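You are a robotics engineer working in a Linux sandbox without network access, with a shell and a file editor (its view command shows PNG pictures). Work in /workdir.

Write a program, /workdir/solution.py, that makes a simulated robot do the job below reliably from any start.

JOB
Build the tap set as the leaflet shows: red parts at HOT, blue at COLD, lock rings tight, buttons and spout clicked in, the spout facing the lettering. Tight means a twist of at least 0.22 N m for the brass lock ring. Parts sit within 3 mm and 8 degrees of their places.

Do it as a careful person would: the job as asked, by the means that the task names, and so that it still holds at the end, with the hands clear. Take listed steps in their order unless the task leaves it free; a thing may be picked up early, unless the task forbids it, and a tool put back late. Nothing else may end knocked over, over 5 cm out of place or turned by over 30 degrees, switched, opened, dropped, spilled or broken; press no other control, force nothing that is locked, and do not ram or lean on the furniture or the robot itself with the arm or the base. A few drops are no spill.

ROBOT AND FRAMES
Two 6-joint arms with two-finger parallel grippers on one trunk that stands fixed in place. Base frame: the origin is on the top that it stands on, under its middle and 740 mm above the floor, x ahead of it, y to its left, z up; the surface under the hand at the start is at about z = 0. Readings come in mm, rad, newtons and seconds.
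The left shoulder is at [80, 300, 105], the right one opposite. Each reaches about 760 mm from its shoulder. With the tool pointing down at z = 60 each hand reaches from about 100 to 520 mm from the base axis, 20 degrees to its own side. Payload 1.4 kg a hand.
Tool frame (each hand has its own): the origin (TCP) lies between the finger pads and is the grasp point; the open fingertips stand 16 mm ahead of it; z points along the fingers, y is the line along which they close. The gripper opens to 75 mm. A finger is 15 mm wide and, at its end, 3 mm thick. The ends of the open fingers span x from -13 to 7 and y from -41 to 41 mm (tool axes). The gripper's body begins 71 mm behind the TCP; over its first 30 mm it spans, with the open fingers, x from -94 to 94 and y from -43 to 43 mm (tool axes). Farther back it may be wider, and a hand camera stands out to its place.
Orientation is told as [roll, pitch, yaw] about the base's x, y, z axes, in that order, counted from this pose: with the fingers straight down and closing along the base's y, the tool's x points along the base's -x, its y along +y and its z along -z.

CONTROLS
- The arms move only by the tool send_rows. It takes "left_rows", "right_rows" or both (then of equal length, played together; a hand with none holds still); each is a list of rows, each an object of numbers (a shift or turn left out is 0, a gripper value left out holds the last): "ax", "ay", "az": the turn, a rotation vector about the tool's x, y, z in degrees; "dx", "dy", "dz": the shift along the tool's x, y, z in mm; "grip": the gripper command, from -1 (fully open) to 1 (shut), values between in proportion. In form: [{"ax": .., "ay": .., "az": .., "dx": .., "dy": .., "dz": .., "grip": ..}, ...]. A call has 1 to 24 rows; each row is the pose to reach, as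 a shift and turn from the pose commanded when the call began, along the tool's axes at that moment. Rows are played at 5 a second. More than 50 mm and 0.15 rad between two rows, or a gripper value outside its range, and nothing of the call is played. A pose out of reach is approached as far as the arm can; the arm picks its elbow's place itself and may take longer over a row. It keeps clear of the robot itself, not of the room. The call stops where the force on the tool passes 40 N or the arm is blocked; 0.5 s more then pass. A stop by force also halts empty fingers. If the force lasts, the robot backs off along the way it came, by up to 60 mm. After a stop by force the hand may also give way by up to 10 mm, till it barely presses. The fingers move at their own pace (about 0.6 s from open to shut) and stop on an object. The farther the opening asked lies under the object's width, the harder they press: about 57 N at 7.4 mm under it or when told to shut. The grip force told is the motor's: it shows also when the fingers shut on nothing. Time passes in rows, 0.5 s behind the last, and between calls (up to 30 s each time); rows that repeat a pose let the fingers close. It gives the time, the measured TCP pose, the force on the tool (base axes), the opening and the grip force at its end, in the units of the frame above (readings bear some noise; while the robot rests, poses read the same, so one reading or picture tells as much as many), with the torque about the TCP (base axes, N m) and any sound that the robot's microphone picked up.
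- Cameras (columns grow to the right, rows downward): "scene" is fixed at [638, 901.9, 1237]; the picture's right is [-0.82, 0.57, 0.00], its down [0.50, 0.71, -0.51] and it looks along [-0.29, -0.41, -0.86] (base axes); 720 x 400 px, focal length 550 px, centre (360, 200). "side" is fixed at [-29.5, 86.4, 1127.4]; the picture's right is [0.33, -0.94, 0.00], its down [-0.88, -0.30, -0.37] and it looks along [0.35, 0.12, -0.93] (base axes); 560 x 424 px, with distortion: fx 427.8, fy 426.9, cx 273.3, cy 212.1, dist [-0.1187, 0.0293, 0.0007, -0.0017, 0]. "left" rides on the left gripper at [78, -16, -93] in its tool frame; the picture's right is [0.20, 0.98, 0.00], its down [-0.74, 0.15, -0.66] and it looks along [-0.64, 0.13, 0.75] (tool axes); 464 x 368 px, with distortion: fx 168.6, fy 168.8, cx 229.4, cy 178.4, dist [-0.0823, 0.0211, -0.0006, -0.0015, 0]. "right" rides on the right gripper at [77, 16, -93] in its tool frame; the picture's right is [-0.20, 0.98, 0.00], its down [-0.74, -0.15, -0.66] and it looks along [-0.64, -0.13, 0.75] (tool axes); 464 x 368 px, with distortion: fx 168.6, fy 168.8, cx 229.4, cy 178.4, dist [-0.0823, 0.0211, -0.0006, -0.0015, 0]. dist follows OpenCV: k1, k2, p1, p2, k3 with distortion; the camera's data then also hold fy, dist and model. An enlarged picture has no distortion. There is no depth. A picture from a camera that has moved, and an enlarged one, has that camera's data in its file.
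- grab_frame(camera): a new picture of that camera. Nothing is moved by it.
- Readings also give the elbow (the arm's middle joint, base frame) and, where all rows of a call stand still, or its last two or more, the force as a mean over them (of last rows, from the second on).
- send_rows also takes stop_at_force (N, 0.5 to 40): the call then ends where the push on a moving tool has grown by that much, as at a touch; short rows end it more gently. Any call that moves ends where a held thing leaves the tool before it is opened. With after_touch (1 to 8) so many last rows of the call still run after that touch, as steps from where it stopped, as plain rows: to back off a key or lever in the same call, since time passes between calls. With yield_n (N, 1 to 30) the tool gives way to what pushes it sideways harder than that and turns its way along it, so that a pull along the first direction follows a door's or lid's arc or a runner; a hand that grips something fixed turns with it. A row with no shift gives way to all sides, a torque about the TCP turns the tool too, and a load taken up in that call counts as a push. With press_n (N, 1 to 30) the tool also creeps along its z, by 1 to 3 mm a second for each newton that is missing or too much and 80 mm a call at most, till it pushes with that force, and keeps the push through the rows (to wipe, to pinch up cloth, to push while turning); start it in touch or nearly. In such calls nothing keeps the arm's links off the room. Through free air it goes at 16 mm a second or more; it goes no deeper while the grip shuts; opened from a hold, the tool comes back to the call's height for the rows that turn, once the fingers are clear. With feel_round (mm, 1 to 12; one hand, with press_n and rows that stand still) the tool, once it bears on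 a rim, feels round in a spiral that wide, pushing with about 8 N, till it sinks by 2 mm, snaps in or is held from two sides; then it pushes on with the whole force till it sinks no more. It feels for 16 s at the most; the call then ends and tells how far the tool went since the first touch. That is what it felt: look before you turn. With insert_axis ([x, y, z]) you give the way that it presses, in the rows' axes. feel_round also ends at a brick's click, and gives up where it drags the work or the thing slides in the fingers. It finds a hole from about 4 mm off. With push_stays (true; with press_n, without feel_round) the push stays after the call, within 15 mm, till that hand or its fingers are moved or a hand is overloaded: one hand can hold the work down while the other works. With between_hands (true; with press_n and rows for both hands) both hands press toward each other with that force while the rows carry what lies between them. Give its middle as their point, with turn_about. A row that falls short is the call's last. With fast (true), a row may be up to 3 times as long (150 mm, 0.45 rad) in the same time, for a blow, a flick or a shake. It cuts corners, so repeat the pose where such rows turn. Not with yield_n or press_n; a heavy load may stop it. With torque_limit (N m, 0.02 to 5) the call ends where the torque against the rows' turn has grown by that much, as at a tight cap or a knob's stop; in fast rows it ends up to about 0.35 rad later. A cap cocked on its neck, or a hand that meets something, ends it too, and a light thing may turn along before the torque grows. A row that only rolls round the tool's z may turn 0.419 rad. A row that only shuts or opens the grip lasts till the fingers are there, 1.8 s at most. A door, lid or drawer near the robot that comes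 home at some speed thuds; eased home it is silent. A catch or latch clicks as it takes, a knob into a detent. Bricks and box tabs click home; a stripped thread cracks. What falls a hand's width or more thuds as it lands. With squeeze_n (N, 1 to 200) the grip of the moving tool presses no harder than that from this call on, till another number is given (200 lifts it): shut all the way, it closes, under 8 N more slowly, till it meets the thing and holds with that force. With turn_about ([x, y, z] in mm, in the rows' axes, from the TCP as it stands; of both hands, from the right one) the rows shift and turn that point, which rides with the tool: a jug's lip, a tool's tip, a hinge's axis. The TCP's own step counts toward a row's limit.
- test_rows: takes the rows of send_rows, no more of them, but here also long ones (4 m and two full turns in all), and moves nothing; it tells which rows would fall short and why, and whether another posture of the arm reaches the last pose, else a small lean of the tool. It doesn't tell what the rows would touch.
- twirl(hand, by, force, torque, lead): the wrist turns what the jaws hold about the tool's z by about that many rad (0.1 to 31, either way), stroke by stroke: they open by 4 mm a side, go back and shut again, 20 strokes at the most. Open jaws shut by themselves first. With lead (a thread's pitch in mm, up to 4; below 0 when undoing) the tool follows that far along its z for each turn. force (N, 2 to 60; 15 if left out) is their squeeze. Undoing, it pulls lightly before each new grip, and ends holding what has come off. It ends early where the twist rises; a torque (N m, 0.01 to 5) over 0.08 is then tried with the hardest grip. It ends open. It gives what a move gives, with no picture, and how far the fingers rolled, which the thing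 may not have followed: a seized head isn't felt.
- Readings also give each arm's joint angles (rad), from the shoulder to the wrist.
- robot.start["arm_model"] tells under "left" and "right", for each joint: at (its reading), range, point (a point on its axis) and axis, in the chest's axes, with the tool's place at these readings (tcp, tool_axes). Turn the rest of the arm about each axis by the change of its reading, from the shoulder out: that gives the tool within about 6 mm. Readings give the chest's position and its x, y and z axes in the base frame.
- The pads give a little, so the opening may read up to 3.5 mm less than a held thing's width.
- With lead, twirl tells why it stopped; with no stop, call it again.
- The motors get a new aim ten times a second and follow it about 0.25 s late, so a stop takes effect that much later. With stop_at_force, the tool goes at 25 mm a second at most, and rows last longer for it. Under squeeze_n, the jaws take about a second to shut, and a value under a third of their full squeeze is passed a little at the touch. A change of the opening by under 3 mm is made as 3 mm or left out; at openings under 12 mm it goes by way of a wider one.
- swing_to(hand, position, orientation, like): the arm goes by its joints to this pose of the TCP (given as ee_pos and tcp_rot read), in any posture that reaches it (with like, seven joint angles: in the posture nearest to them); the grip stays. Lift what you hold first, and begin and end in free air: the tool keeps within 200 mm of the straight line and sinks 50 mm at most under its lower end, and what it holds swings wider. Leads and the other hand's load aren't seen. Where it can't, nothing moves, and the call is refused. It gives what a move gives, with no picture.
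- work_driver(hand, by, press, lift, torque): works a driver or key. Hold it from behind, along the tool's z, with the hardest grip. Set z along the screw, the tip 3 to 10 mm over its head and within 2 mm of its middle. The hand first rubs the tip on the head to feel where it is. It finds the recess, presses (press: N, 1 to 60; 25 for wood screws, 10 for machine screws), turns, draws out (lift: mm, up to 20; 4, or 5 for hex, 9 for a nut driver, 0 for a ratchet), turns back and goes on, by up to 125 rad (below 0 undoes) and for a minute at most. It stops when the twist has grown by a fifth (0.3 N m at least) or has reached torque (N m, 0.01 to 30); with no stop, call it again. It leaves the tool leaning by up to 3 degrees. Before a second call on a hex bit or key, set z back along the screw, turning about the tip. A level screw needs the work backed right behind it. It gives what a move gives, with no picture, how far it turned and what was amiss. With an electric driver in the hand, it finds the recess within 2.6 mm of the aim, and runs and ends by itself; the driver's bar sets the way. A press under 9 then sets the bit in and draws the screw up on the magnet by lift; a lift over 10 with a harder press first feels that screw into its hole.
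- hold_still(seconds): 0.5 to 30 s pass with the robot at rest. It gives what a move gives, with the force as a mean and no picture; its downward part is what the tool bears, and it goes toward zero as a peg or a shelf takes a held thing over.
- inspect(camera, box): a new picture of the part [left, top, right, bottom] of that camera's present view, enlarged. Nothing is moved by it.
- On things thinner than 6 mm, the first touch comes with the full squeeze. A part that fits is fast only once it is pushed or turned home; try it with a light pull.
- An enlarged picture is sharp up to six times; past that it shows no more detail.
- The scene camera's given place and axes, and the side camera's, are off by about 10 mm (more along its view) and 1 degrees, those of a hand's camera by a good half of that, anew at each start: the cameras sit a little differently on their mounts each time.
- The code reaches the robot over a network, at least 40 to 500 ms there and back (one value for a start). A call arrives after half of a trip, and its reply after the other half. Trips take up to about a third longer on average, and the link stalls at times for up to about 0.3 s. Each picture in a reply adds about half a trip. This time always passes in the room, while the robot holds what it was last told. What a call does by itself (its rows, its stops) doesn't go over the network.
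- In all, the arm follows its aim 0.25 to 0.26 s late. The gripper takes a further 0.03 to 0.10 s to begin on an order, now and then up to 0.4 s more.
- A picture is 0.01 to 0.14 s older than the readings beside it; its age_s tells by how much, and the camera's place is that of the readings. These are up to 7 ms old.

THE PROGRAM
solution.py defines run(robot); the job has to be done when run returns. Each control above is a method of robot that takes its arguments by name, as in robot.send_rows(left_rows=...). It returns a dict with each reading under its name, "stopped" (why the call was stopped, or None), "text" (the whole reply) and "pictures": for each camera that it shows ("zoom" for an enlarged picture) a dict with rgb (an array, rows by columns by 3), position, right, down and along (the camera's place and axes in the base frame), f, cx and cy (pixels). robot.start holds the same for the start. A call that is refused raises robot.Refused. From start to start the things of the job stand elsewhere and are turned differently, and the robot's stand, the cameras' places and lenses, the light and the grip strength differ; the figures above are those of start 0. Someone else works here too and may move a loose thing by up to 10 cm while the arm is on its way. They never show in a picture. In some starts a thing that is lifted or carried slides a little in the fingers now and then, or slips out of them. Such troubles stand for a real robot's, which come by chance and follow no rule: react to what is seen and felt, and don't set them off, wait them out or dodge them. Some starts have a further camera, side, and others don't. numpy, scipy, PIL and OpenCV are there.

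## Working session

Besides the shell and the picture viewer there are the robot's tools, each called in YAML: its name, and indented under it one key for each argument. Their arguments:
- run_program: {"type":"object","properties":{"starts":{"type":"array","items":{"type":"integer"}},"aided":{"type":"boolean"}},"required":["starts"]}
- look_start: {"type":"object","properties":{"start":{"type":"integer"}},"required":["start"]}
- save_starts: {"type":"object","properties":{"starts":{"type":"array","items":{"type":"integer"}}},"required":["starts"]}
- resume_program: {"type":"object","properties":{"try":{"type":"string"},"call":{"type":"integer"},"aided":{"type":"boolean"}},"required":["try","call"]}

Start 0 reads:
clock: 0.0
left_ee_pos: [397.1, 296.6, 124.6]
left_tcp_rot: [-0.004, 0.017, 0.003]
left_ft_force: [0.6, -0.6, -1.0]
left_torque: [0.02, 0.01, -0.01]
left_opening: 74.9
left_grip_force: 0.0
left_joint angles: [0.007, 0.445, 0.0, 1.283, 1.431, 1.567, 0.01]
left_elbow: [193.9, 299.0, 342.8]
right_ee_pos: [396.9, -296.4, 125.7]
right_tcp_rot: [0.005, 0.026, -0.002]
right_ft_force: [0.8, 0.8, 0.2]
right_torque: [0.01, 0.0, 0.01]
right_opening: 74.9
right_grip_force: 0.1
right_joint angles: [0.007, 0.456, 0.0, 1.267, 1.447, 1.566, 0.01]
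right_elbow: [195.9, -299.1, 341.9]
chest position: [0.0, -0.1, 105.0]
chest axes: [[1.0, 0.0, 0.0], [0.0, 1.0, 0.0], [0.0, 0.0, 1.0]]
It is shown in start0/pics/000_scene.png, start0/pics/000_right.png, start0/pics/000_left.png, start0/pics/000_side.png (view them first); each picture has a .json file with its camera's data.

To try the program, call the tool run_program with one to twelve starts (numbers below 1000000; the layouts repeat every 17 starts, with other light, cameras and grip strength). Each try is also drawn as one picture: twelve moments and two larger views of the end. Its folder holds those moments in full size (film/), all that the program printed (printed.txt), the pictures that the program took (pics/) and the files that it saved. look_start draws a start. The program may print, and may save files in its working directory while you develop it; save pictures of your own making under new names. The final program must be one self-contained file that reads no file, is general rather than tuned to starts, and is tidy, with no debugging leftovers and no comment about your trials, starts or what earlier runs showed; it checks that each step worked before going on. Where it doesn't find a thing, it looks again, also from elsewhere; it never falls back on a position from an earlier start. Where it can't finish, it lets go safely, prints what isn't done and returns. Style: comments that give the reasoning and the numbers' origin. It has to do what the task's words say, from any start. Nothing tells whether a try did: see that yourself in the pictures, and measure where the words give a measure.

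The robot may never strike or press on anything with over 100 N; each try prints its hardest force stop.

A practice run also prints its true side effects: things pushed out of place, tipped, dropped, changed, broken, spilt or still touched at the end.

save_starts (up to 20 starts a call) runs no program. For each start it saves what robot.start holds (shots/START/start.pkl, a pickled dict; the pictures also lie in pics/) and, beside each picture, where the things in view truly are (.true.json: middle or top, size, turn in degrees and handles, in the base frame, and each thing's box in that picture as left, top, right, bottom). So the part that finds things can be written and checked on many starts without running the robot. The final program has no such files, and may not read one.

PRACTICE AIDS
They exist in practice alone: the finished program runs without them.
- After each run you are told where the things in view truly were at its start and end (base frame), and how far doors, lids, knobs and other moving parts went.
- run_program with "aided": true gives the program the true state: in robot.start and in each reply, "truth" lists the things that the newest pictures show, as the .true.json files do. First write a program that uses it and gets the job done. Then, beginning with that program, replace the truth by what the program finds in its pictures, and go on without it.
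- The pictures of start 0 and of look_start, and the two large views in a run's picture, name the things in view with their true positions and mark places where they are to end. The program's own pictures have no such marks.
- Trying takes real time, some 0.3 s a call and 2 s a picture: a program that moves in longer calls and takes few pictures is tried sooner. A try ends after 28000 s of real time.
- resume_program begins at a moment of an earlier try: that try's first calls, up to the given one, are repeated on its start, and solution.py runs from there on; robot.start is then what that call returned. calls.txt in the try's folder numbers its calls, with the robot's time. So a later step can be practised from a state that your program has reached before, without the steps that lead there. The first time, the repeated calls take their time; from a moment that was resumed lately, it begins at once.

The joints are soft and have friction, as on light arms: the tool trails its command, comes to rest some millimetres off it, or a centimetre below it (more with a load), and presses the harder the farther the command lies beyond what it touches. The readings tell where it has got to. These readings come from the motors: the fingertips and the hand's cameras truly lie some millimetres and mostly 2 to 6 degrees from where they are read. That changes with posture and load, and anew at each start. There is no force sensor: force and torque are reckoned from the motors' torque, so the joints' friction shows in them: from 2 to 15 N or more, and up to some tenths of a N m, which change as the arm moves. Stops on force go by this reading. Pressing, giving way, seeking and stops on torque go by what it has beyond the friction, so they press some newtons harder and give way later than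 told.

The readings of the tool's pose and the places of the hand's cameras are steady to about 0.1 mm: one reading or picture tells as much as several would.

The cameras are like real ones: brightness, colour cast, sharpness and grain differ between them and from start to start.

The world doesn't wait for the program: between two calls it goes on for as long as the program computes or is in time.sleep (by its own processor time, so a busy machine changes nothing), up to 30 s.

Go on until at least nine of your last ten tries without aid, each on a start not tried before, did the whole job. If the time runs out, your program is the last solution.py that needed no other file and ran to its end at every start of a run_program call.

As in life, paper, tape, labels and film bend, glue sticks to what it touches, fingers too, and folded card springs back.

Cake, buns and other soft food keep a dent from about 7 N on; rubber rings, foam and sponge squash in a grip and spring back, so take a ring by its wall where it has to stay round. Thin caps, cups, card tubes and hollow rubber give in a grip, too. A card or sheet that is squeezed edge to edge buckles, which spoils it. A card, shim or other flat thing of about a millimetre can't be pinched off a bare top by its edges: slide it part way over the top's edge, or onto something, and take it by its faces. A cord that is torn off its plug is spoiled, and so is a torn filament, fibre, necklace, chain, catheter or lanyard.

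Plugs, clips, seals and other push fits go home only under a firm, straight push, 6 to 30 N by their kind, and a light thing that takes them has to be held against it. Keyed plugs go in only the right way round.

```bash
cd /workdir; ls -laR . | head -60; nproc; free -g; python3 -c "import cv2, numpy, scipy; print(cv2.__version__, numpy.__version__, scipy.__version__)"
```

```text
.:
total 16
drwxr-xr-x  4 agent agent 4096 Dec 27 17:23 .
drwxr-xr-x 22 root  root  4096 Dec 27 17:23 ..
drwxr-xr-x  2 agent agent 4096 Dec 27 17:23 pics
drwxr-xr-x  3 agent agent 4096 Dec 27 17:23 start0

./pics:
total 8
drwxr-xr-x 2 agent agent 4096 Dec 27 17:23 .
drwxr-xr-x 4 agent agent 4096 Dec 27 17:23 ..

./start0:
total 12
drwxr-xr-x 3 agent agent 4096 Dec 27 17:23 .
drwxr-xr-x 4 agent agent 4096 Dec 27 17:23 ..
drwxr-xr-x 2 agent agent 4096 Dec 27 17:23 pics

./start0/pics:
total 1292
drwxr-xr-x 2 agent agent   4096 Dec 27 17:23 .
drwxr-xr-x 3 agent agent   4096 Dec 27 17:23 ..
-rw-r--r-- 1 agent agent    275 Jan  1  1970 000_left.json
-rw-r--r-- 1 agent agent 250941 Jan  1  1970 000_left.png
-rw-r--r-- 1 agent agent    277 Jan  1  1970 000_right.json
-rw-r--r-- 1 agent agent 234001 Jan  1  1970 000_right.png
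-rw-r--r-- 1 agent agent    195 Jan  1  1970 000_scene.json
-rw-r--r-- 1 agent agent 415966 Jan  1  1970 000_scene.png
-rw-r--r-- 1 agent agent    272 Jan  1  1970 000_side.json
-rw-r--r-- 1 agent agent 387549 Jan  1  1970 000_side.png
2
               total        used        free      shared  buff/cache   available
Mem:               3           0           3           0           0           3
Swap:              0           0           0
4.12.0 2.3.5 1.16.1
```

View /workdir/start0/pics/000_scene.png

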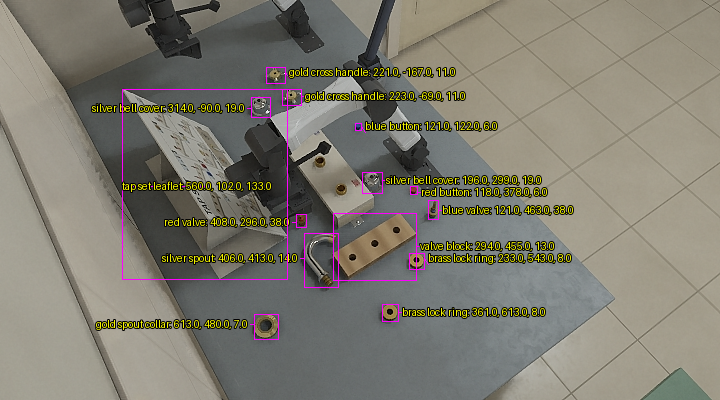

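View /workdir/start0/pics/000_right.png

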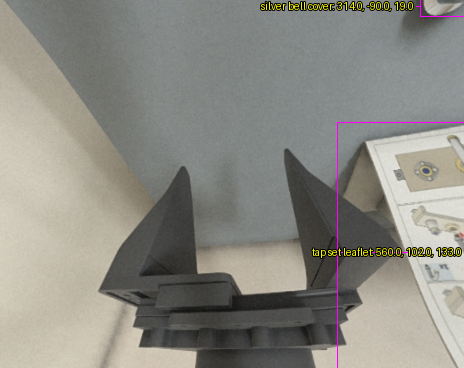

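View /workdir/start0/pics/000_left.png

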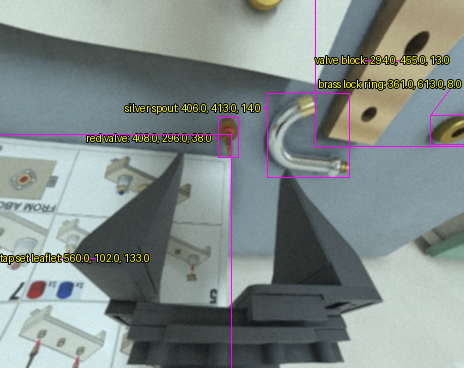

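View /workdir/start0/pics/000_side.png

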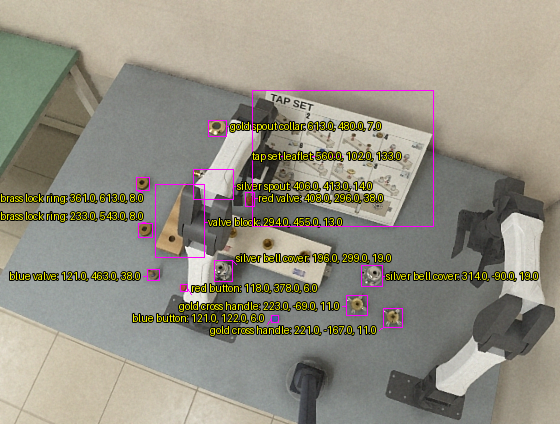

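save_starts:
  starts: [0,1,2,3,4,5,6,7,8,9,10,11,12,13,14,15,16]

```text
shots/0: start.pkl, pics/000_scene.true.json, pics/000_right.true.json, pics/000_left.true.json, pics/000_side.true.json
shots/1: start.pkl, pics/000_scene.true.json, pics/000_right.true.json, pics/000_left.true.json, pics/000_side.true.json
shots/2: start.pkl, pics/000_scene.true.json, pics/000_right.true.json, pics/000_left.true.json, pics/000_side.true.json
shots/3: start.pkl, pics/000_scene.true.json, pics/000_right.true.json, pics/000_left.true.json, pics/000_side.true.json
shots/4: start.pkl, pics/000_scene.true.json, pics/000_right.true.json, pics/000_left.true.json, pics/000_side.true.json
shots/5: start.pkl, pics/000_scene.true.json, pics/000_right.true.json, pics/000_left.true.json, pics/000_side.true.json
shots/6: start.pkl, pics/000_scene.true.json, pics/000_right.true.json, pics/000_left.true.json, pics/000_side.true.json
shots/7: start.pkl, pics/000_scene.true.json, pics/000_right.true.json, pics/000_left.true.json, pics/000_side.true.json
shots/8: start.pkl, pics/000_scene.true.json, pics/000_right.true.json, pics/000_left.true.json, pics/000_side.true.json
shots/9: start.pkl, pics/000_scene.true.json, pics/000_right.true.json, pics/000_left.true.json, pics/000_side.true.json
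shots/10: start.pkl, pics/000_scene.true.json, pics/000_right.true.json, pics/000_left.true.json, pics/000_side.true.json
shots/11: start.pkl, pics/000_scene.true.json, pics/000_right.true.json, pics/000_left.true.json, pics/000_side.true.json
shots/12: start.pkl, pics/000_scene.true.json, pics/000_right.true.json, pics/000_left.true.json, pics/000_side.true.json
shots/13: start.pkl, pics/000_scene.true.json, pics/000_right.true.json, pics/000_left.true.json, pics/000_side.true.json
shots/14: start.pkl, pics/000_scene.true.json, pics/000_right.true.json, pics/000_left.true.json, pics/000_side.true.json
shots/15: start.pkl, pics/000_scene.true.json, pics/000_right.true.json, pics/000_left.true.json, pics/000_side.true.json
shots/16: start.pkl, pics/000_scene.true.json, pics/000_right.true.json, pics/000_left.true.json, pics/000_side.true.json
```

```bash
cd /workdir; cat start0/pics/*.json; ls -R shots | head -40
```

```text
{"position": [322.1, 281.7, 219.3], "right": [-0.2059, 0.9786, -0.0008], "down": [0.749, 0.1582, 0.6434], "along": [0.6298, 0.1319, -0.7655], "f": 168.6, "cx": 229.4, "cy": 178.4, "fy": 168.8, "dist": [-0.0823, 0.0211, -0.0006, -0.0015, 0], "model": "radial", "age_s": 0.118}{"position": [322.3, -280.3, 221.0], "right": [0.2054, 0.9787, -0.0005], "down": [0.7547, -0.158, 0.6368], "along": [0.6231, -0.1312, -0.7711], "f": 168.6, "cx": 229.4, "cy": 178.4, "fy": 168.8, "dist": [-0.0823, 0.0211, -0.0006, -0.0015, 0], "model": "radial", "age_s": 0.111}{"position": [638.0, 901.9, 1237.0], "right": [-0.8188, 0.5741, 0.0], "down": [0.4954, 0.7065, -0.5053], "along": [-0.2901, -0.4137, -0.8629], "f": 549.5, "cx": 360.0, "cy": 200.0, "age_s": 0.13}{"position": [-29.5, 86.4, 1127.4], "right": [0.328, -0.9447, 0.0], "down": [-0.8765, -0.3043, -0.373], "along": [0.3524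, 0.1223, -0.9278], "f": 427.8, "cx": 273.3, "cy": 212.1, "fy": 426.9, "dist": [-0.1187, 0.0293, 0.0007, -0.0017, 0], "model": "radial", "age_s": 0.131}shots:
0
1
10
11
12
13
14
15
16
2
3
4
5
6
7
8
9

shots/0:
pics
start.pkl

shots/0/pics:
000_left.json
000_left.png
000_left.true.json
000_right.json
000_right.png
000_right.true.json
000_scene.json
000_scene.png
000_scene.true.json
000_side.json
000_side.png
000_side.true.json

shots/1:
pics
start.pkl
```

```bash
cd /workdir; cat shots/0/pics/000_scene.true.json; echo; python3 -c "
import pickle
d=pickle.load(open('shots/0/start.pkl','rb'))
for k,v in d.items():
    if k=='pictures':
        for c,p in v.items():
            print(c,{a:(b if a!='rgb' else b.shape) for a,b in p.items()})
    else: print(k,repr(v))
"
```

```text
{"time_s": 0.0, "things": [{"name": "red valve", "centre": [408.0, 296.0, 38.0], "size": [25.0, 25.0, 76.0], "yaw": -75.0, "tilt": 0, "foot_top_z": [0.0, 76.0], "box": [296, 214, 306, 227]}, {"name": "silver bell cover", "centre": [196.0, 299.0, 19.0], "size": [54.0, 54.0, 38.0], "yaw": 8.0, "tilt": 0, "foot_top_z": [0.0, 38.0], "box": [362, 172, 382, 193]}, {"name": "gold cross handle", "centre": [221.0, -167.0, 11.0], "size": [57.0, 57.0, 22.0], "yaw": -112.0, "tilt": 0, "foot_top_z": [0.0, 22.0], "box": [266, 67, 285, 83]}, {"name": "blue valve", "centre": [121.0, 463.0, 38.0], "size": [25.0, 25.0, 76.0], "yaw": 43.0, "tilt": 0, "foot_top_z": [0.0, 76.0], "box": [428, 200, 438, 219]}, {"name": "silver bell cover", "centre": [314.0, -90.0, 19.0], "size": [54.0, 54.0, 38.0], "yaw": 147.0, "tilt": 0, "foot_top_z": [0.0, 38.0], "box": [251, 97, 270, 117]}, {"name": "gold cross handle", "centre": [223.0, -69.0, 11.0], "size": [57.0, 57.0, 22.0], "yaw": -10.0, "tilt": 0, "foot_top_z": [0.0, 22.0], "box":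 [282, 89, 301, 105]}, {"name": "gold spout collar", "centre": [613.0, 480.0, 7.0], "size": [54.0, 54.0, 14.0], "yaw": 3.0, "tilt": 0, "foot_top_z": [0.0, 14.0], "box": [254, 314, 278, 339]}, {"name": "brass lock ring", "centre": [361.0, 613.0, 8.0], "size": [36.0, 36.0, 16.0], "yaw": 37.0, "tilt": 0, "foot_top_z": [0.0, 16.0], "box": [382, 304, 398, 321]}, {"name": "red button", "centre": [118.0, 378.0, 6.0], "size": [17.0, 17.0, 12.0], "yaw": 78.0, "tilt": 0, "foot_top_z": [0.0, 13.0], "box": [410, 186, 417, 194]}, {"name": "brass lock ring", "centre": [233.0, 543.0, 8.0], "size": [36.0, 36.0, 16.0], "yaw": -80.0, "tilt": 0, "foot_top_z": [0.0, 16.0], "box": [409, 253, 424, 269]}, {"name": "blue button", "centre": [121.0, 122.0, 6.0], "size": [17.0, 17.0, 12.0], "yaw": -175.0, "tilt": 0, "foot_top_z": [0.0, 13.0], "box": [355, 123, 361, 130]}, {"name": "silver spout", "centre": [406.0, 413.0, 14.0], "size": [33.0, 108.0, 133.0], "yaw": 96.0, "tilt": 93, "foot_top_z": [-7.0, 35.0], "box": [304, 233, 338, 287]}, {"name": "valve block", "centre": [294.0, 455.0, 13.0], "size": [70.0, 200.0, 26.0], "yaw": -90.0, "tilt": 0, "foot_top_z": [0.0, 26.0], "box": [333, 213, 416, 280]}, {"name": "tap set leaflet", "centre": [560.0, 102.0, 133.0], "size": [420.0, 193.0, 265.0], "yaw": -88.0, "tilt": 0, "foot_top_z": [0.0, 265.0], "box": [122, 89, 287, 279]}]}
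stopped None
text 'clock: 0.0\nleft_ee_pos: [397.1, 296.6, 124.6]\nleft_tcp_rot: [-0.004, 0.017, 0.003]\nleft_ft_force: [0.6, -0.6, -1.0]\nleft_torque: [0.02, 0.01, -0.01]\nleft_opening: 74.9\nleft_grip_force: 0.0\nleft_joint angles: [0.007, 0.445, 0.0, 1.283, 1.431, 1.567, 0.01]\nleft_elbow: [193.9, 299.0, 342.8]\nright_ee_pos: [396.9, -296.4, 125.7]\nright_tcp_rot: [0.005, 0.026, -0.002]\nright_ft_force: [0.8, 0.8, 0.2]\nright_torque: [0.01, 0.0, 0.01]\nright_opening: 74.9\nright_grip_force: 0.1\nright_joint angles: [0.007, 0.456, 0.0, 1.267, 1.447, 1.566, 0.01]\nright_elbow: [195.9, -299.1, 341.9]\nchest position: [0.0, -0.1, 105.0]\nchest axes: [[1.0, 0.0, 0.0], [0.0, 1.0, 0.0], [0.0, 0.0, 1.0]]'
clock 0.0
left_ee_pos [397.1, 296.6, 124.6]
left_tcp_rot [-0.004, 0.017, 0.003]
left_ft_force [0.6, -0.6, -1.0]
left_torque [0.02, 0.01, -0.01]
left_opening 74.9
left_grip_force 0.0
left_joint angles [0.007, 0.445, 0.0, 1.283, 1.431, 1.567, 0.01]
left_elbow [193.9, 299.0, 342.8]
right_ee_pos [396.9, -296.4, 125.7]
right_tcp_rot [0.005, 0.026, -0.002]
right_ft_force [0.8, 0.8, 0.2]
right_torque [0.01, 0.0, 0.01]
right_opening 74.9
right_grip_force 0.1
right_joint angles [0.007, 0.456, 0.0, 1.267, 1.447, 1.566, 0.01]
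right_elbow [195.9, -299.1, 341.9]
chest position [0.0, -0.1, 105.0]
chest axes [[1.0, 0.0, 0.0], [0.0, 1.0, 0.0], [0.0, 0.0, 1.0]]
scene {'position': array([ 638. ,  901.9, 1237. ]), 'right': array([-0.8188,  0.5741,  0.    ]), 'down': array([ 0.4954,  0.7065, -0.5053]), 'along': array([-0.2901, -0.4137, -0.8629]), 'f': 549.5, 'cx': 360.0, 'cy': 200.0, 'age_s': 0.13, 'rgb': (400, 720, 3)}
right {'position': array([ 322.3, -280.3,  221. ]), 'right': array([ 2.054e-01,  9.787e-01, -5.000e-04]), 'down': array([ 0.7547, -0.158 ,  0.6368]), 'along': array([ 0.6231, -0.1312, -0.7711]), 'f': 168.6, 'cx': 229.4, 'cy': 178.4, 'fy': 168.8, 'dist': array([-0.0823,  0.0211, -0.0006, -0.0015,  0.    ]), 'model': 'radial', 'age_s': 0.111, 'rgb': (368, 464, 3)}
left {'position': array([322.1, 281.7, 219.3]), 'right': array([-2.059e-01,  9.786e-01, -8.000e-04]), 'down': array([0.749 , 0.1582, 0.6434]), 'along': array([ 0.6298,  0.1319, -0.7655]), 'f': 168.6, 'cx': 229.4, 'cy': 178.4, 'fy': 168.8, 'dist': array([-0.0823,  0.0211, -0.0006, -0.0015,  0.    ]), 'model': 'radial', 'age_s': 0.118, 'rgb': (368, 464, 3)}
side {'position': array([ -29.5,   86.4, 1127.4]), 'right': array([ 0.328 , -0.9447,  0.    ]), 'down': array([-0.8765, -0.3043, -0.373 ]), 'along': array([ 0.3524,  0.1223, -0.9278]), 'f': 427.8, 'cx': 273.3, 'cy': 212.1, 'fy': 426.9, 'dist': array([-0.1187,  0.0293,  0.0007, -0.0017,  0.    ]), 'model': 'radial', 'age_s': 0.131, 'rgb': (424, 560, 3)}
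arm_model {'left': {'at': [0.00681, 0.44523, 0.0, 1.28229, 1.43117, 1.56643, 0.01012], 'range': [[-2.58309, 3.01942], [-1.53589, 2.05949], [0.0, 0.0], [0.03491, 3.05433], [-1.53589, 1.53589], [0.03491, 3.10669], [-2.05949, 2.05949]], 'point': [[60.0, 300.0, -40.9], [80.0, 299.8, 0.0], [80.0, 299.8, 0.0], [193.7, 299.1, 238.3], [445.0, 297.4, 259.3], [483.3, 297.1, 184.7], [443.2, 297.3, 150.0]], 'axis': [[0.0, 0.0, -1.0], [0.0068, 1.0, 0.0], [0.0, 0.0, 0.0], [0.0068, 1.0, 0.0], [0.0068, 1.0, 0.0], [0.9998, -0.0068, -0.0171], [0.0171, 0.0042, 0.9998]], 'slides': [False, False, False, False, False, False, False], 'tcp': [396.9, 296.6, 19.8], 'tool_axes': [[-0.9999, -0.0033, 0.0171], [-0.0034, 1.0, -0.0042], [-0.0171, -0.0042, -0.9998]]}, 'right': {'at': [0.00716, 0.45466, 0.0, 1.26676, 1.44601, 1.56556, 0.0096], 'range': [[-2.58309, 3.01942], [-1.53589, 2.05949], [0.0, 0.0], [0.03491, 3.05433], [-1.53589, 1.53589], [0.03491, 3.10669], [-2.05949, 2.05949]], 'point': [[60.0, -300.0, -40.9], [80.0, -299.8, 0.0], [80.0, -299.8, 0.0], [196.0, -299.0, 237.2], [447.2, -297.2, 259.7], [484.7, -297.0, 184.7], [444.3, -297.1, 150.5]], 'axis': [[0.0, 0.0, 1.0], [-0.0071, 1.0, 0.0], [0.0, 0.0, 0.0], [-0.0071, 1.0, 0.0], [-0.0071, 1.0, 0.0], [-0.9996, -0.0071, 0.0261], [-0.0261, 0.0051, -0.9996]], 'slides': [False, False, False, False, False, False, False], 'tcp': [396.9, -296.3, 20.7], 'tool_axes': [[-0.9997, 0.0026, 0.0261], [0.0027, 1.0, 0.005], [-0.0261, 0.0051, -0.9996]]}}
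```

```bash
cd /workdir; mkdir -p view; python3 -c "
import cv2,numpy as np
ims=[cv2.imread(f'shots/{i}/pics/000_scene.png') for i in range(17)]
print([im.shape for im in ims])
import os
print([os.path.exists(f'shots/{i}/pics/000_side.png') for i in range(17)])
for j in range(3):
    s=ims[j*6:j*6+6]
    s=[cv2.resize(x,(720,400)) for x in s]
    while len(s)<6: s.append(np.zeros_like(s[0]))
    cv2.imwrite(f'view/scenes{j}.png',np.vstack([np.hstack(s[0:2]),np.hstack(s[2:4]),np.hstack(s[4:6])]))
"
```

```text
[(400, 720, 3), (400, 720, 3), (400, 720, 3), (400, 720, 3), (400, 720, 3), (400, 720, 3), (400, 720, 3), (400, 720, 3), (400, 720, 3), (400, 720, 3), (400, 720, 3), (400, 720, 3), (400, 720, 3), (400, 720, 3), (400, 720, 3), (400, 720, 3), (400, 720, 3)]
[True, True, True, True, True, True, True, True, True, True, True, True, True, True, True, True, True]
```

View /workdir/view/scenes0.png

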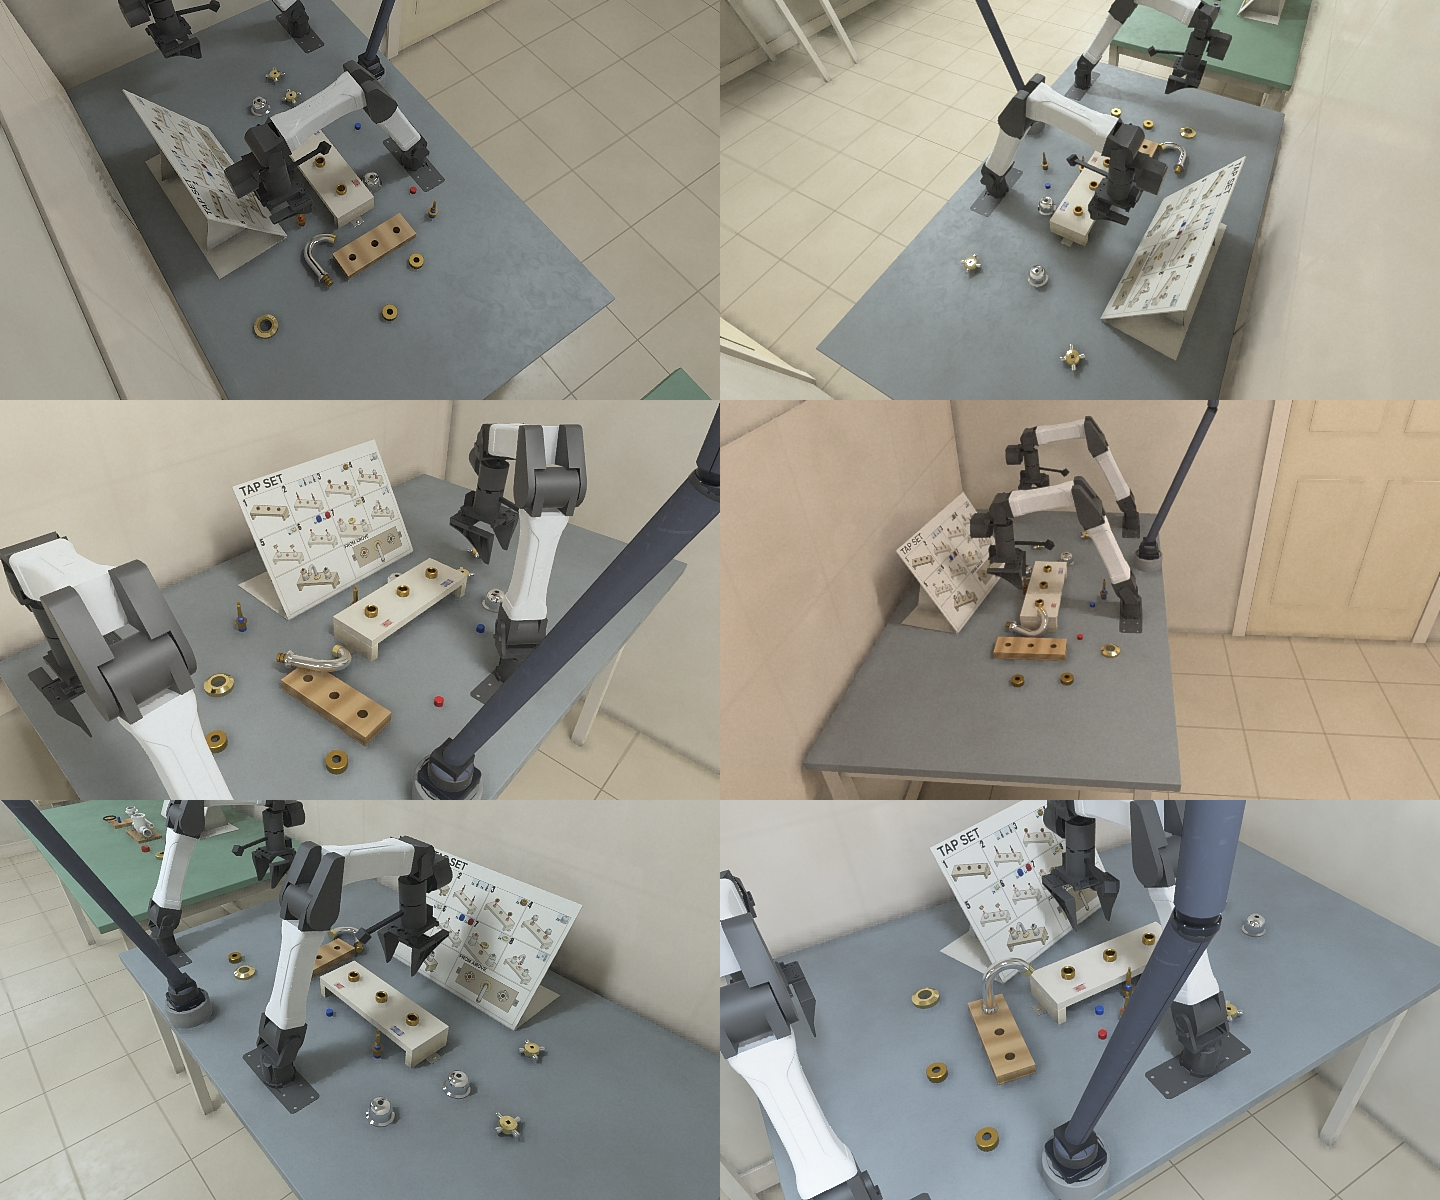

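View /workdir/view/scenes1.png

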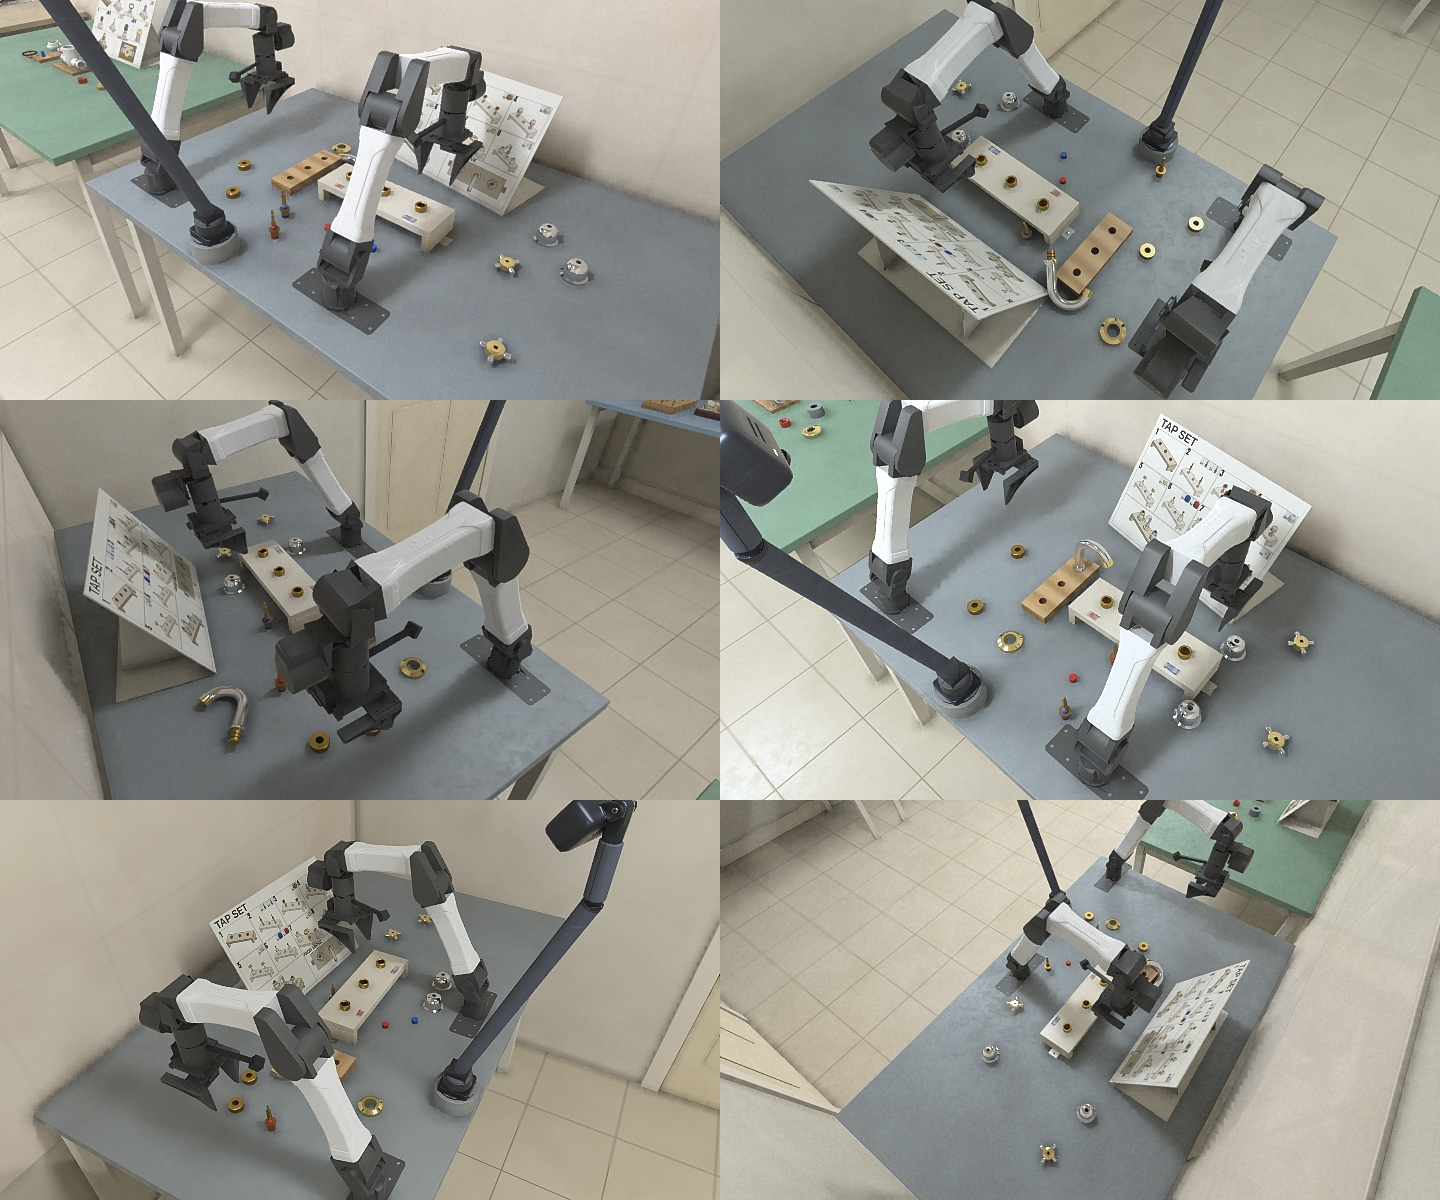

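View /workdir/view/scenes2.png

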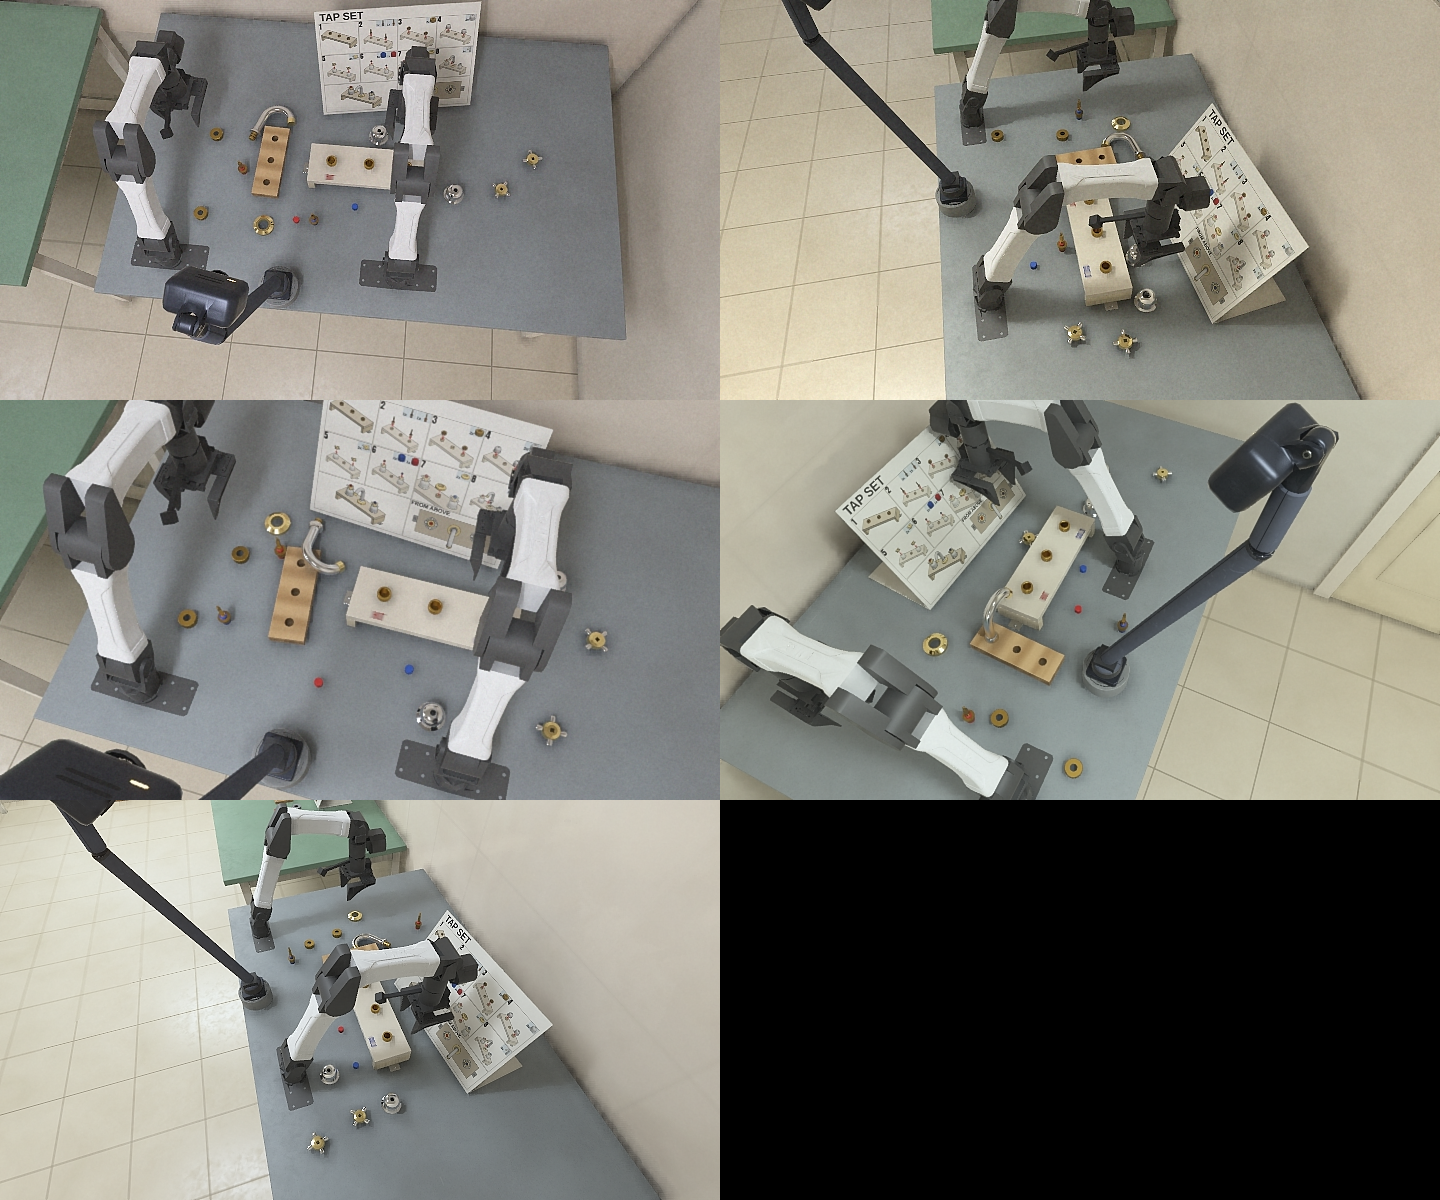

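```bash
cd /workdir; cat > tru.py <<'E'
import json,glob,pickle
def truth(s):
    out=[]
    for c in ['scene','side','left','right']:
        try: t=json.load(open(f'/workdir/shots/{s}/pics/000_{c}.true.json'))['things']
        except FileNotFoundError: continue
        for x in t:
            if not any(y['name']==x['name'] and y['centre']==x['centre'] for y in out): out.append(x)
    return sorted(out,key=lambda x:x['name'])
E
python3 -c "
from tru import *
for s in range(17):
    d=pickle.load(open(f'shots/{s}/start.pkl','rb'))
    print('---',s,d['left_ee_pos'],d['right_ee_pos'],d['chest position'],d['arm_model']['left']['point'][0],d['arm_model']['right']['point'][0])
    print('; '.join(f\"{x['name'].replace('silver ','').replace('gold ','').replace('brass ','').replace('tap set ','')} {[int(v) for v in x['centre']]} y{int(x['yaw'])}\"+(f\" t{x['tilt']}\" if x['tilt'] else '') for x in truth(s)))
"
```

```text
--- 0 [397.1, 296.6, 124.6] [396.9, -296.4, 125.7] [0.0, -0.1, 105.0] [60.0, 300.0, -40.9] [60.0, -300.0, -40.9]
blue button [121, 122, 6] y-175; blue valve [121, 463, 38] y43; lock ring [361, 613, 8] y37; lock ring [233, 543, 8] y-80; cross handle [221, -167, 11] y-112; cross handle [223, -69, 11] y-10; spout collar [613, 480, 7] y3; red button [118, 378, 6] y78; red valve [408, 296, 38] y-75; bell cover [196, 299, 19] y8; bell cover [314, -90, 19] y147; spout [406, 413, 14] y96 t93; leaflet [560, 102, 133] y-88; valve block [294, 455, 13] y-90
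--- 1 [398.2, 295.6, 114.4] [397.4, -295.7, 120.4] [0.1, 0.0, 105.1] [60.0, 300.0, -40.9] [60.0, -300.0, -40.9]
blue button [194, -221, 6] y89; blue valve [149, -157, 38] y38; lock ring [249, 191, 8] y-28; lock ring [377, 182, 8] y83; cross handle [148, -547, 11] y-168; cross handle [492, -636, 11] y34; spout collar [514, 209, 7] y43; red button [267, -191, 6] y16; red valve [265, -119, 38] y97; bell cover [320, -497, 19] y-30; bell cover [231, -293, 19] y-81; spout [497, 65, 14] y90 t93; leaflet [618, -321, 133] y-93; valve block [344, 55, 13] y-90
--- 2 [396.6, 295.9, 115.9] [242.6, -494.9, 120.5] [-0.2, 0.1, 104.9] [60.0, 300.0, -40.9] [60.0, -300.0, -40.9]
blue button [182, -374, 6] y32; blue valve [547, -23, 38] y53; lock ring [158, 73, 8] y178; lock ring [329, 184, 8] y-18; cross handle [357, -628, 11] y-65; cross handle [325, -510, 11] y129; spout collar [439, 106, 7] y33; red button [121, -145, 6] y-156; red valve [414, -231, 38] y102; bell cover [412, -366, 19] y167; bell cover [209, -473, 19] y-22; spout [348, -60, 25] y-60 t89; leaflet [591, -320, 133] y-91; valve block [252, -11, 13] y-86
--- 3 [396.1, 295.7, 114.4] [397.5, -296.6, 120.5] [0.1, 0.1, 105.1] [60.0, 300.0, -40.9] [60.0, -300.0, -40.9]
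blue button [183, 266, 6] y34; blue valve [148, 221, 38] y67; lock ring [230, 620, 8] y-41; lock ring [361, 636, 8] y-96; cross handle [409, -98, 11] y-110; cross handle [232, -191, 11] y-39; spout collar [118, 492, 7] y169; red button [209, 435, 6] y31; red valve [406, 212, 38] y127; bell cover [292, 0, 19] y-34; bell cover [422, 98, 19] y153; spout [362, 413, 44] y69 t96; leaflet [627, 214, 133] y-102; valve block [344, 508, 13] y-89
--- 4 [398.1, 295.7, 116.3] [398.6, -296.1, 127.6] [0.0, 0.1, 105.1] [60.0, 300.0, -40.9] [60.0, -300.0, -40.9]
blue button [253, -213, 6] y-129; blue valve [252, -388, 38] y50; lock ring [189, 136, 8] y-95; lock ring [354, 55, 8] y-17; cross handle [506, -594, 11] y55; cross handle [311, -679, 11] y-101; spout collar [177, 60, 7] y-168; red button [145, -206, 6] y-70; red valve [378, 172, 38] y-134; bell cover [155, -507, 19] y120; bell cover [315, -556, 19] y134; spout [476, 8, 14] y50 t93; leaflet [629, -317, 133] y-89; valve block [353, -33, 13] y-86
--- 5 [396.1, 296.0, 115.7] [397.5, -295.3, 120.6] [-0.1, -0.1, 104.8] [60.0, 300.0, -40.9] [60.0, -300.0, -40.9]
blue button [266, -226, 6] y-48; blue valve [272, -299, 38] y105; lock ring [121, 89, 8] y89; lock ring [292, 103, 8] y-18; cross handle [427, -686, 11] y18; cross handle [119, -426, 11] y139; spout collar [491, 47, 7] y152; red button [209, -193, 6] y-142; red valve [218, -254, 38] y57; bell cover [461, -582, 19] y-175; bell cover [295, -681, 19] y1; spout [361, -78, 72] y-10 t2; leaflet [609, -268, 133] y-69; valve block [304, -27, 13] y-100
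--- 6 [396.9, 296.0, 115.4] [398.0, -296.3, 120.8] [-0.1, 0.1, 104.9] [60.0, 300.0, -40.9] [60.0, -300.0, -40.9]
blue button [214, -263, 6] y-107; blue valve [178, -29, 38] y107; lock ring [157, 136, 8] y-8; lock ring [263, 219, 8] y-64; cross handle [342, -512, 11] y-37; cross handle [128, -589, 11] y-85; spout collar [507, 77, 7] y-29; red button [206, -140, 6] y107; red valve [109, -68, 38] y-40; bell cover [412, -630, 19] y42; bell cover [490, -541, 19] y80; spout [422, 5, 14] y-15 t93; leaflet [637, -239, 133] y-100; valve block [344, 55, 13] y-90
--- 7 [397.7, 295.8, 110.3] [396.8, -296.1, 121.3] [-0.1, -0.3, 104.9] [60.0, 300.0, -40.9] [60.0, -300.0, -40.9]
blue button [172, -178, 6] y95; blue valve [406, -97, 38] y-8; lock ring [136, 197, 8] y158; lock ring [264, 146, 8] y131; cross handle [334, -548, 11] y21; cross handle [173, -558, 11] y-122; spout collar [458, 190, 7] y-56; red button [234, -130, 6] y33; red valve [66, 52, 38] y-21; bell cover [126, -414, 19] y122; bell cover [307, -425, 19] y89; spout [435, 53, 31] y35 t113; leaflet [578, -172, 133] y-88; valve block [344, 55, 13] y-91
--- 8 [396.8, 296.0, 115.4] [398.6, -295.7, 120.5] [-0.0, 0.0, 105.1] [60.0, 300.0, -40.9] [60.0, -300.0, -40.9]
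blue valve [425, -91, 38] y101; lock ring [380, 267, 8] y-126; lock ring [477, 243, 8] y-65; cross handle [225, -554, 11] y165; cross handle [405, -434, 11] y-162; spout collar [225, 198, 7] y60; red valve [480, 92, 38] y8; bell cover [220, -351, 19] y75; bell cover [440, -278, 19] y-43; spout [602, 89, 14] y-125 t93; leaflet [630, -243, 133] y-101; valve block [344, 55, 13] y-90
--- 9 [395.3, 296.0, 119.7] [397.0, -296.3, 124.9] [0.1, 0.1, 105.0] [60.0, 300.0, -40.9] [60.0, -300.0, -40.9]
blue button [176, -287, 6] y173; blue valve [102, -189, 38] y64; lock ring [168, 145, 8] y111; lock ring [356, 196, 8] y148; cross handle [550, -463, 11] y132; cross handle [315, -525, 11] y-31; spout collar [155, 18, 7] y132; red button [174, -146, 6] y-51; red valve [261, -187, 38] y1; bell cover [449, -361, 19] y-124; bell cover [257, -371, 19] y154; spout [403, -6, 72] y2 t2; leaflet [639, -134, 133] y-101; valve block [337, 31, 13] y-88
--- 10 [394.3, 295.7, 115.1] [397.9, -296.1, 120.2] [-0.0, -0.1, 105.0] [60.0, 300.0, -40.9] [60.0, -300.0, -40.9]
blue button [183, -190, 6] y73; blue valve [402, -146, 38] y103; lock ring [443, 171, 8] y-127; lock ring [420, 251, 8] y79; cross handle [402, -511, 11] y-131; cross handle [349, -640, 11] y152; spout collar [156, 111, 7] y-90; red button [243, -139, 6] y-135; red valve [317, 261, 38] y4; bell cover [178, -365, 19] y45; bell cover [165, -270, 19] y19; spout [390, 81, 28] y-127 t92; leaflet [585, -215, 133] y-95; valve block [345, 50, 13] y-90
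--- 11 [395.6, 295.6, 115.4] [397.5, -296.0, 120.7] [0.1, -0.0, 104.7] [60.0, 300.0, -40.9] [60.0, -300.0, -40.9]
blue button [268, -322, 6] y-102; blue valve [191, -16, 38] y-179; lock ring [111, 47, 8] y85; lock ring [356, 40, 8] y118; cross handle [502, -705, 11] y87; cross handle [135, -414, 11] y25; spout collar [205, 70, 7] y-13; red button [175, -174, 6] y10; red valve [133, -234, 38] y-38; bell cover [183, -586, 19] y-167; bell cover [522, -559, 19] y139; spout [441, -70, 27] y10 t95; leaflet [623, -239, 133] y-90; valve block [356, -66, 13] y-95
--- 12 [396.2, 296.3, 115.0] [397.7, -296.4, 120.7] [-0.1, 0.2, 105.0] [60.0, 300.0, -40.9] [60.0, -300.0, -40.9]
blue button [235, -171, 6] y-6; blue valve [184, -67, 38] y91; lock ring [180, 238, 8] y177; lock ring [413, 236, 8] y-59; cross handle [411, -645, 11] y105; cross handle [315, -560, 11] y59; spout collar [163, 66, 7] y-89; red button [185, -18, 6] y175; red valve [312, 143, 38] y-12; bell cover [295, -435, 19] y-76; bell cover [450, -219, 19] y-100; spout [454, 78, 14] y164 t93; leaflet [631, -249, 133] y-81; valve block [342, 69, 13] y-92
--- 13 [396.1, 295.8, 115.2] [397.6, -296.3, 120.6] [0.1, -0.0, 105.1] [60.0, 300.0, -40.9] [60.0, -300.0, -40.9]
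blue button [175, -232, 6] y136; blue valve [378, 250, 38] y-126; lock ring [128, 216, 8] y3; lock ring [316, 182, 8] y125; cross handle [243, -426, 11] y-42; cross handle [349, -466, 11] y0; spout collar [495, 198, 7] y-22; red button [245, -71, 6] y-99; red valve [252, -196, 38] y-142; bell cover [429, -255, 19] y-170; bell cover [421, -375, 19] y64; spout [473, 93, 14] y95 t93; leaflet [624, -237, 133] y-83; valve block [343, 61, 13] y-89
--- 14 [396.4, 295.9, 115.4] [397.3, -295.7, 120.6] [-0.0, 0.0, 104.9] [60.0, 300.0, -40.9] [60.0, -300.0, -40.9]
blue button [223, -181, 6] y-76; blue valve [227, 195, 38] y139; lock ring [208, 269, 8] y-139; lock ring [371, 217, 8] y81; cross handle [372, -517, 11] y-38; cross handle [176, -457, 11] y90; spout collar [464, 167, 7] y-94; red button [153, -20, 6] y-17; red valve [395, 135, 38] y14; bell cover [147, -241, 19] y-5; bell cover [476, -424, 19] y40; spout [425, 47, 18] y-49 t69; leaflet [594, -107, 133] y-95; valve block [313, 75, 13] y-83
--- 15 [397.6, 295.8, 119.2] [397.9, -296.2, 122.2] [0.1, -0.0, 105.0] [60.0, 300.0, -40.9] [60.0, -300.0, -40.9]
blue button [159, -238, 6] y140; blue valve [9, -122, 38] y21; lock ring [-19, 207, 8] y46; lock ring [162, 180, 8] y62; cross handle [87, -626, 11] y-61; cross handle [322, -260, 11] y-133; spout collar [378, 91, 7] y115; red button [122, -127, 6] y16; red valve [218, 205, 38] y20; bell cover [217, -433, 19] y169; bell cover [244, -559, 19] y166; spout [262, -9, 72] y-2 t2; leaflet [518, -198, 133] y-95; valve block [199, 33, 13] y-92
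--- 16 [396.1, 296.0, 115.2] [397.7, -295.8, 120.3] [-0.0, -0.1, 105.1] [60.0, 300.0, -40.9] [60.0, -300.0, -40.9]
blue button [235, -332, 6] y19; blue valve [141, 116, 38] y99; lock ring [218, 176, 8] y116; lock ring [329, 199, 8] y5; cross handle [200, -475, 11] y-52; cross handle [81, -505, 11] y101; spout collar [423, 270, 7] y98; red button [227, -204, 6] y14; red valve [632, 137, 38] y134; bell cover [156, -335, 19] y68; bell cover [292, -465, 19] y84; spout [421, 99, 14] y124 t93; leaflet [568, -285, 133] y-83; valve block [344, 55, 13] y-90
```

look_start:
  start: 2

```text
clock: 0.0
left_ee_pos: [396.6, 295.9, 115.9]
left_tcp_rot: [-0.005, 0.019, 0.0]
left_ft_force: [-0.1, -0.9, 0.7]
left_torque: [0.02, 0.01, 0.0]
left_opening: 75.1
left_grip_force: 0.1
left_joint angles: [0.009, 0.443, 0.0, 1.321, 1.396, 1.566, 0.009]
left_elbow: [192.9, 299.1, 344.0]
right_ee_pos: [242.6, -494.9, 120.5]
right_tcp_rot: [-0.009, -0.002, -0.005]
right_ft_force: [0.7, 0.4, 0.9]
right_torque: [0.0, 0.0, 0.05]
right_opening: 75.1
right_grip_force: 0.0
right_joint angles: [-0.709, 0.098, 0.0, 1.742, 1.297, 1.576, -0.703]
right_elbow: [95.0, -329.9, 368.1]
chest position: [-0.2, 0.1, 104.9]
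chest axes: [[1.0, 0.0, 0.0], [0.0, 1.0, 0.0], [0.0, 0.0, 1.0]]
pictures: runs/002_start2/pics/000_scene.png, runs/002_start2/pics/000_right.png, runs/002_start2/pics/000_left.png, runs/002_start2/pics/000_side.png
```

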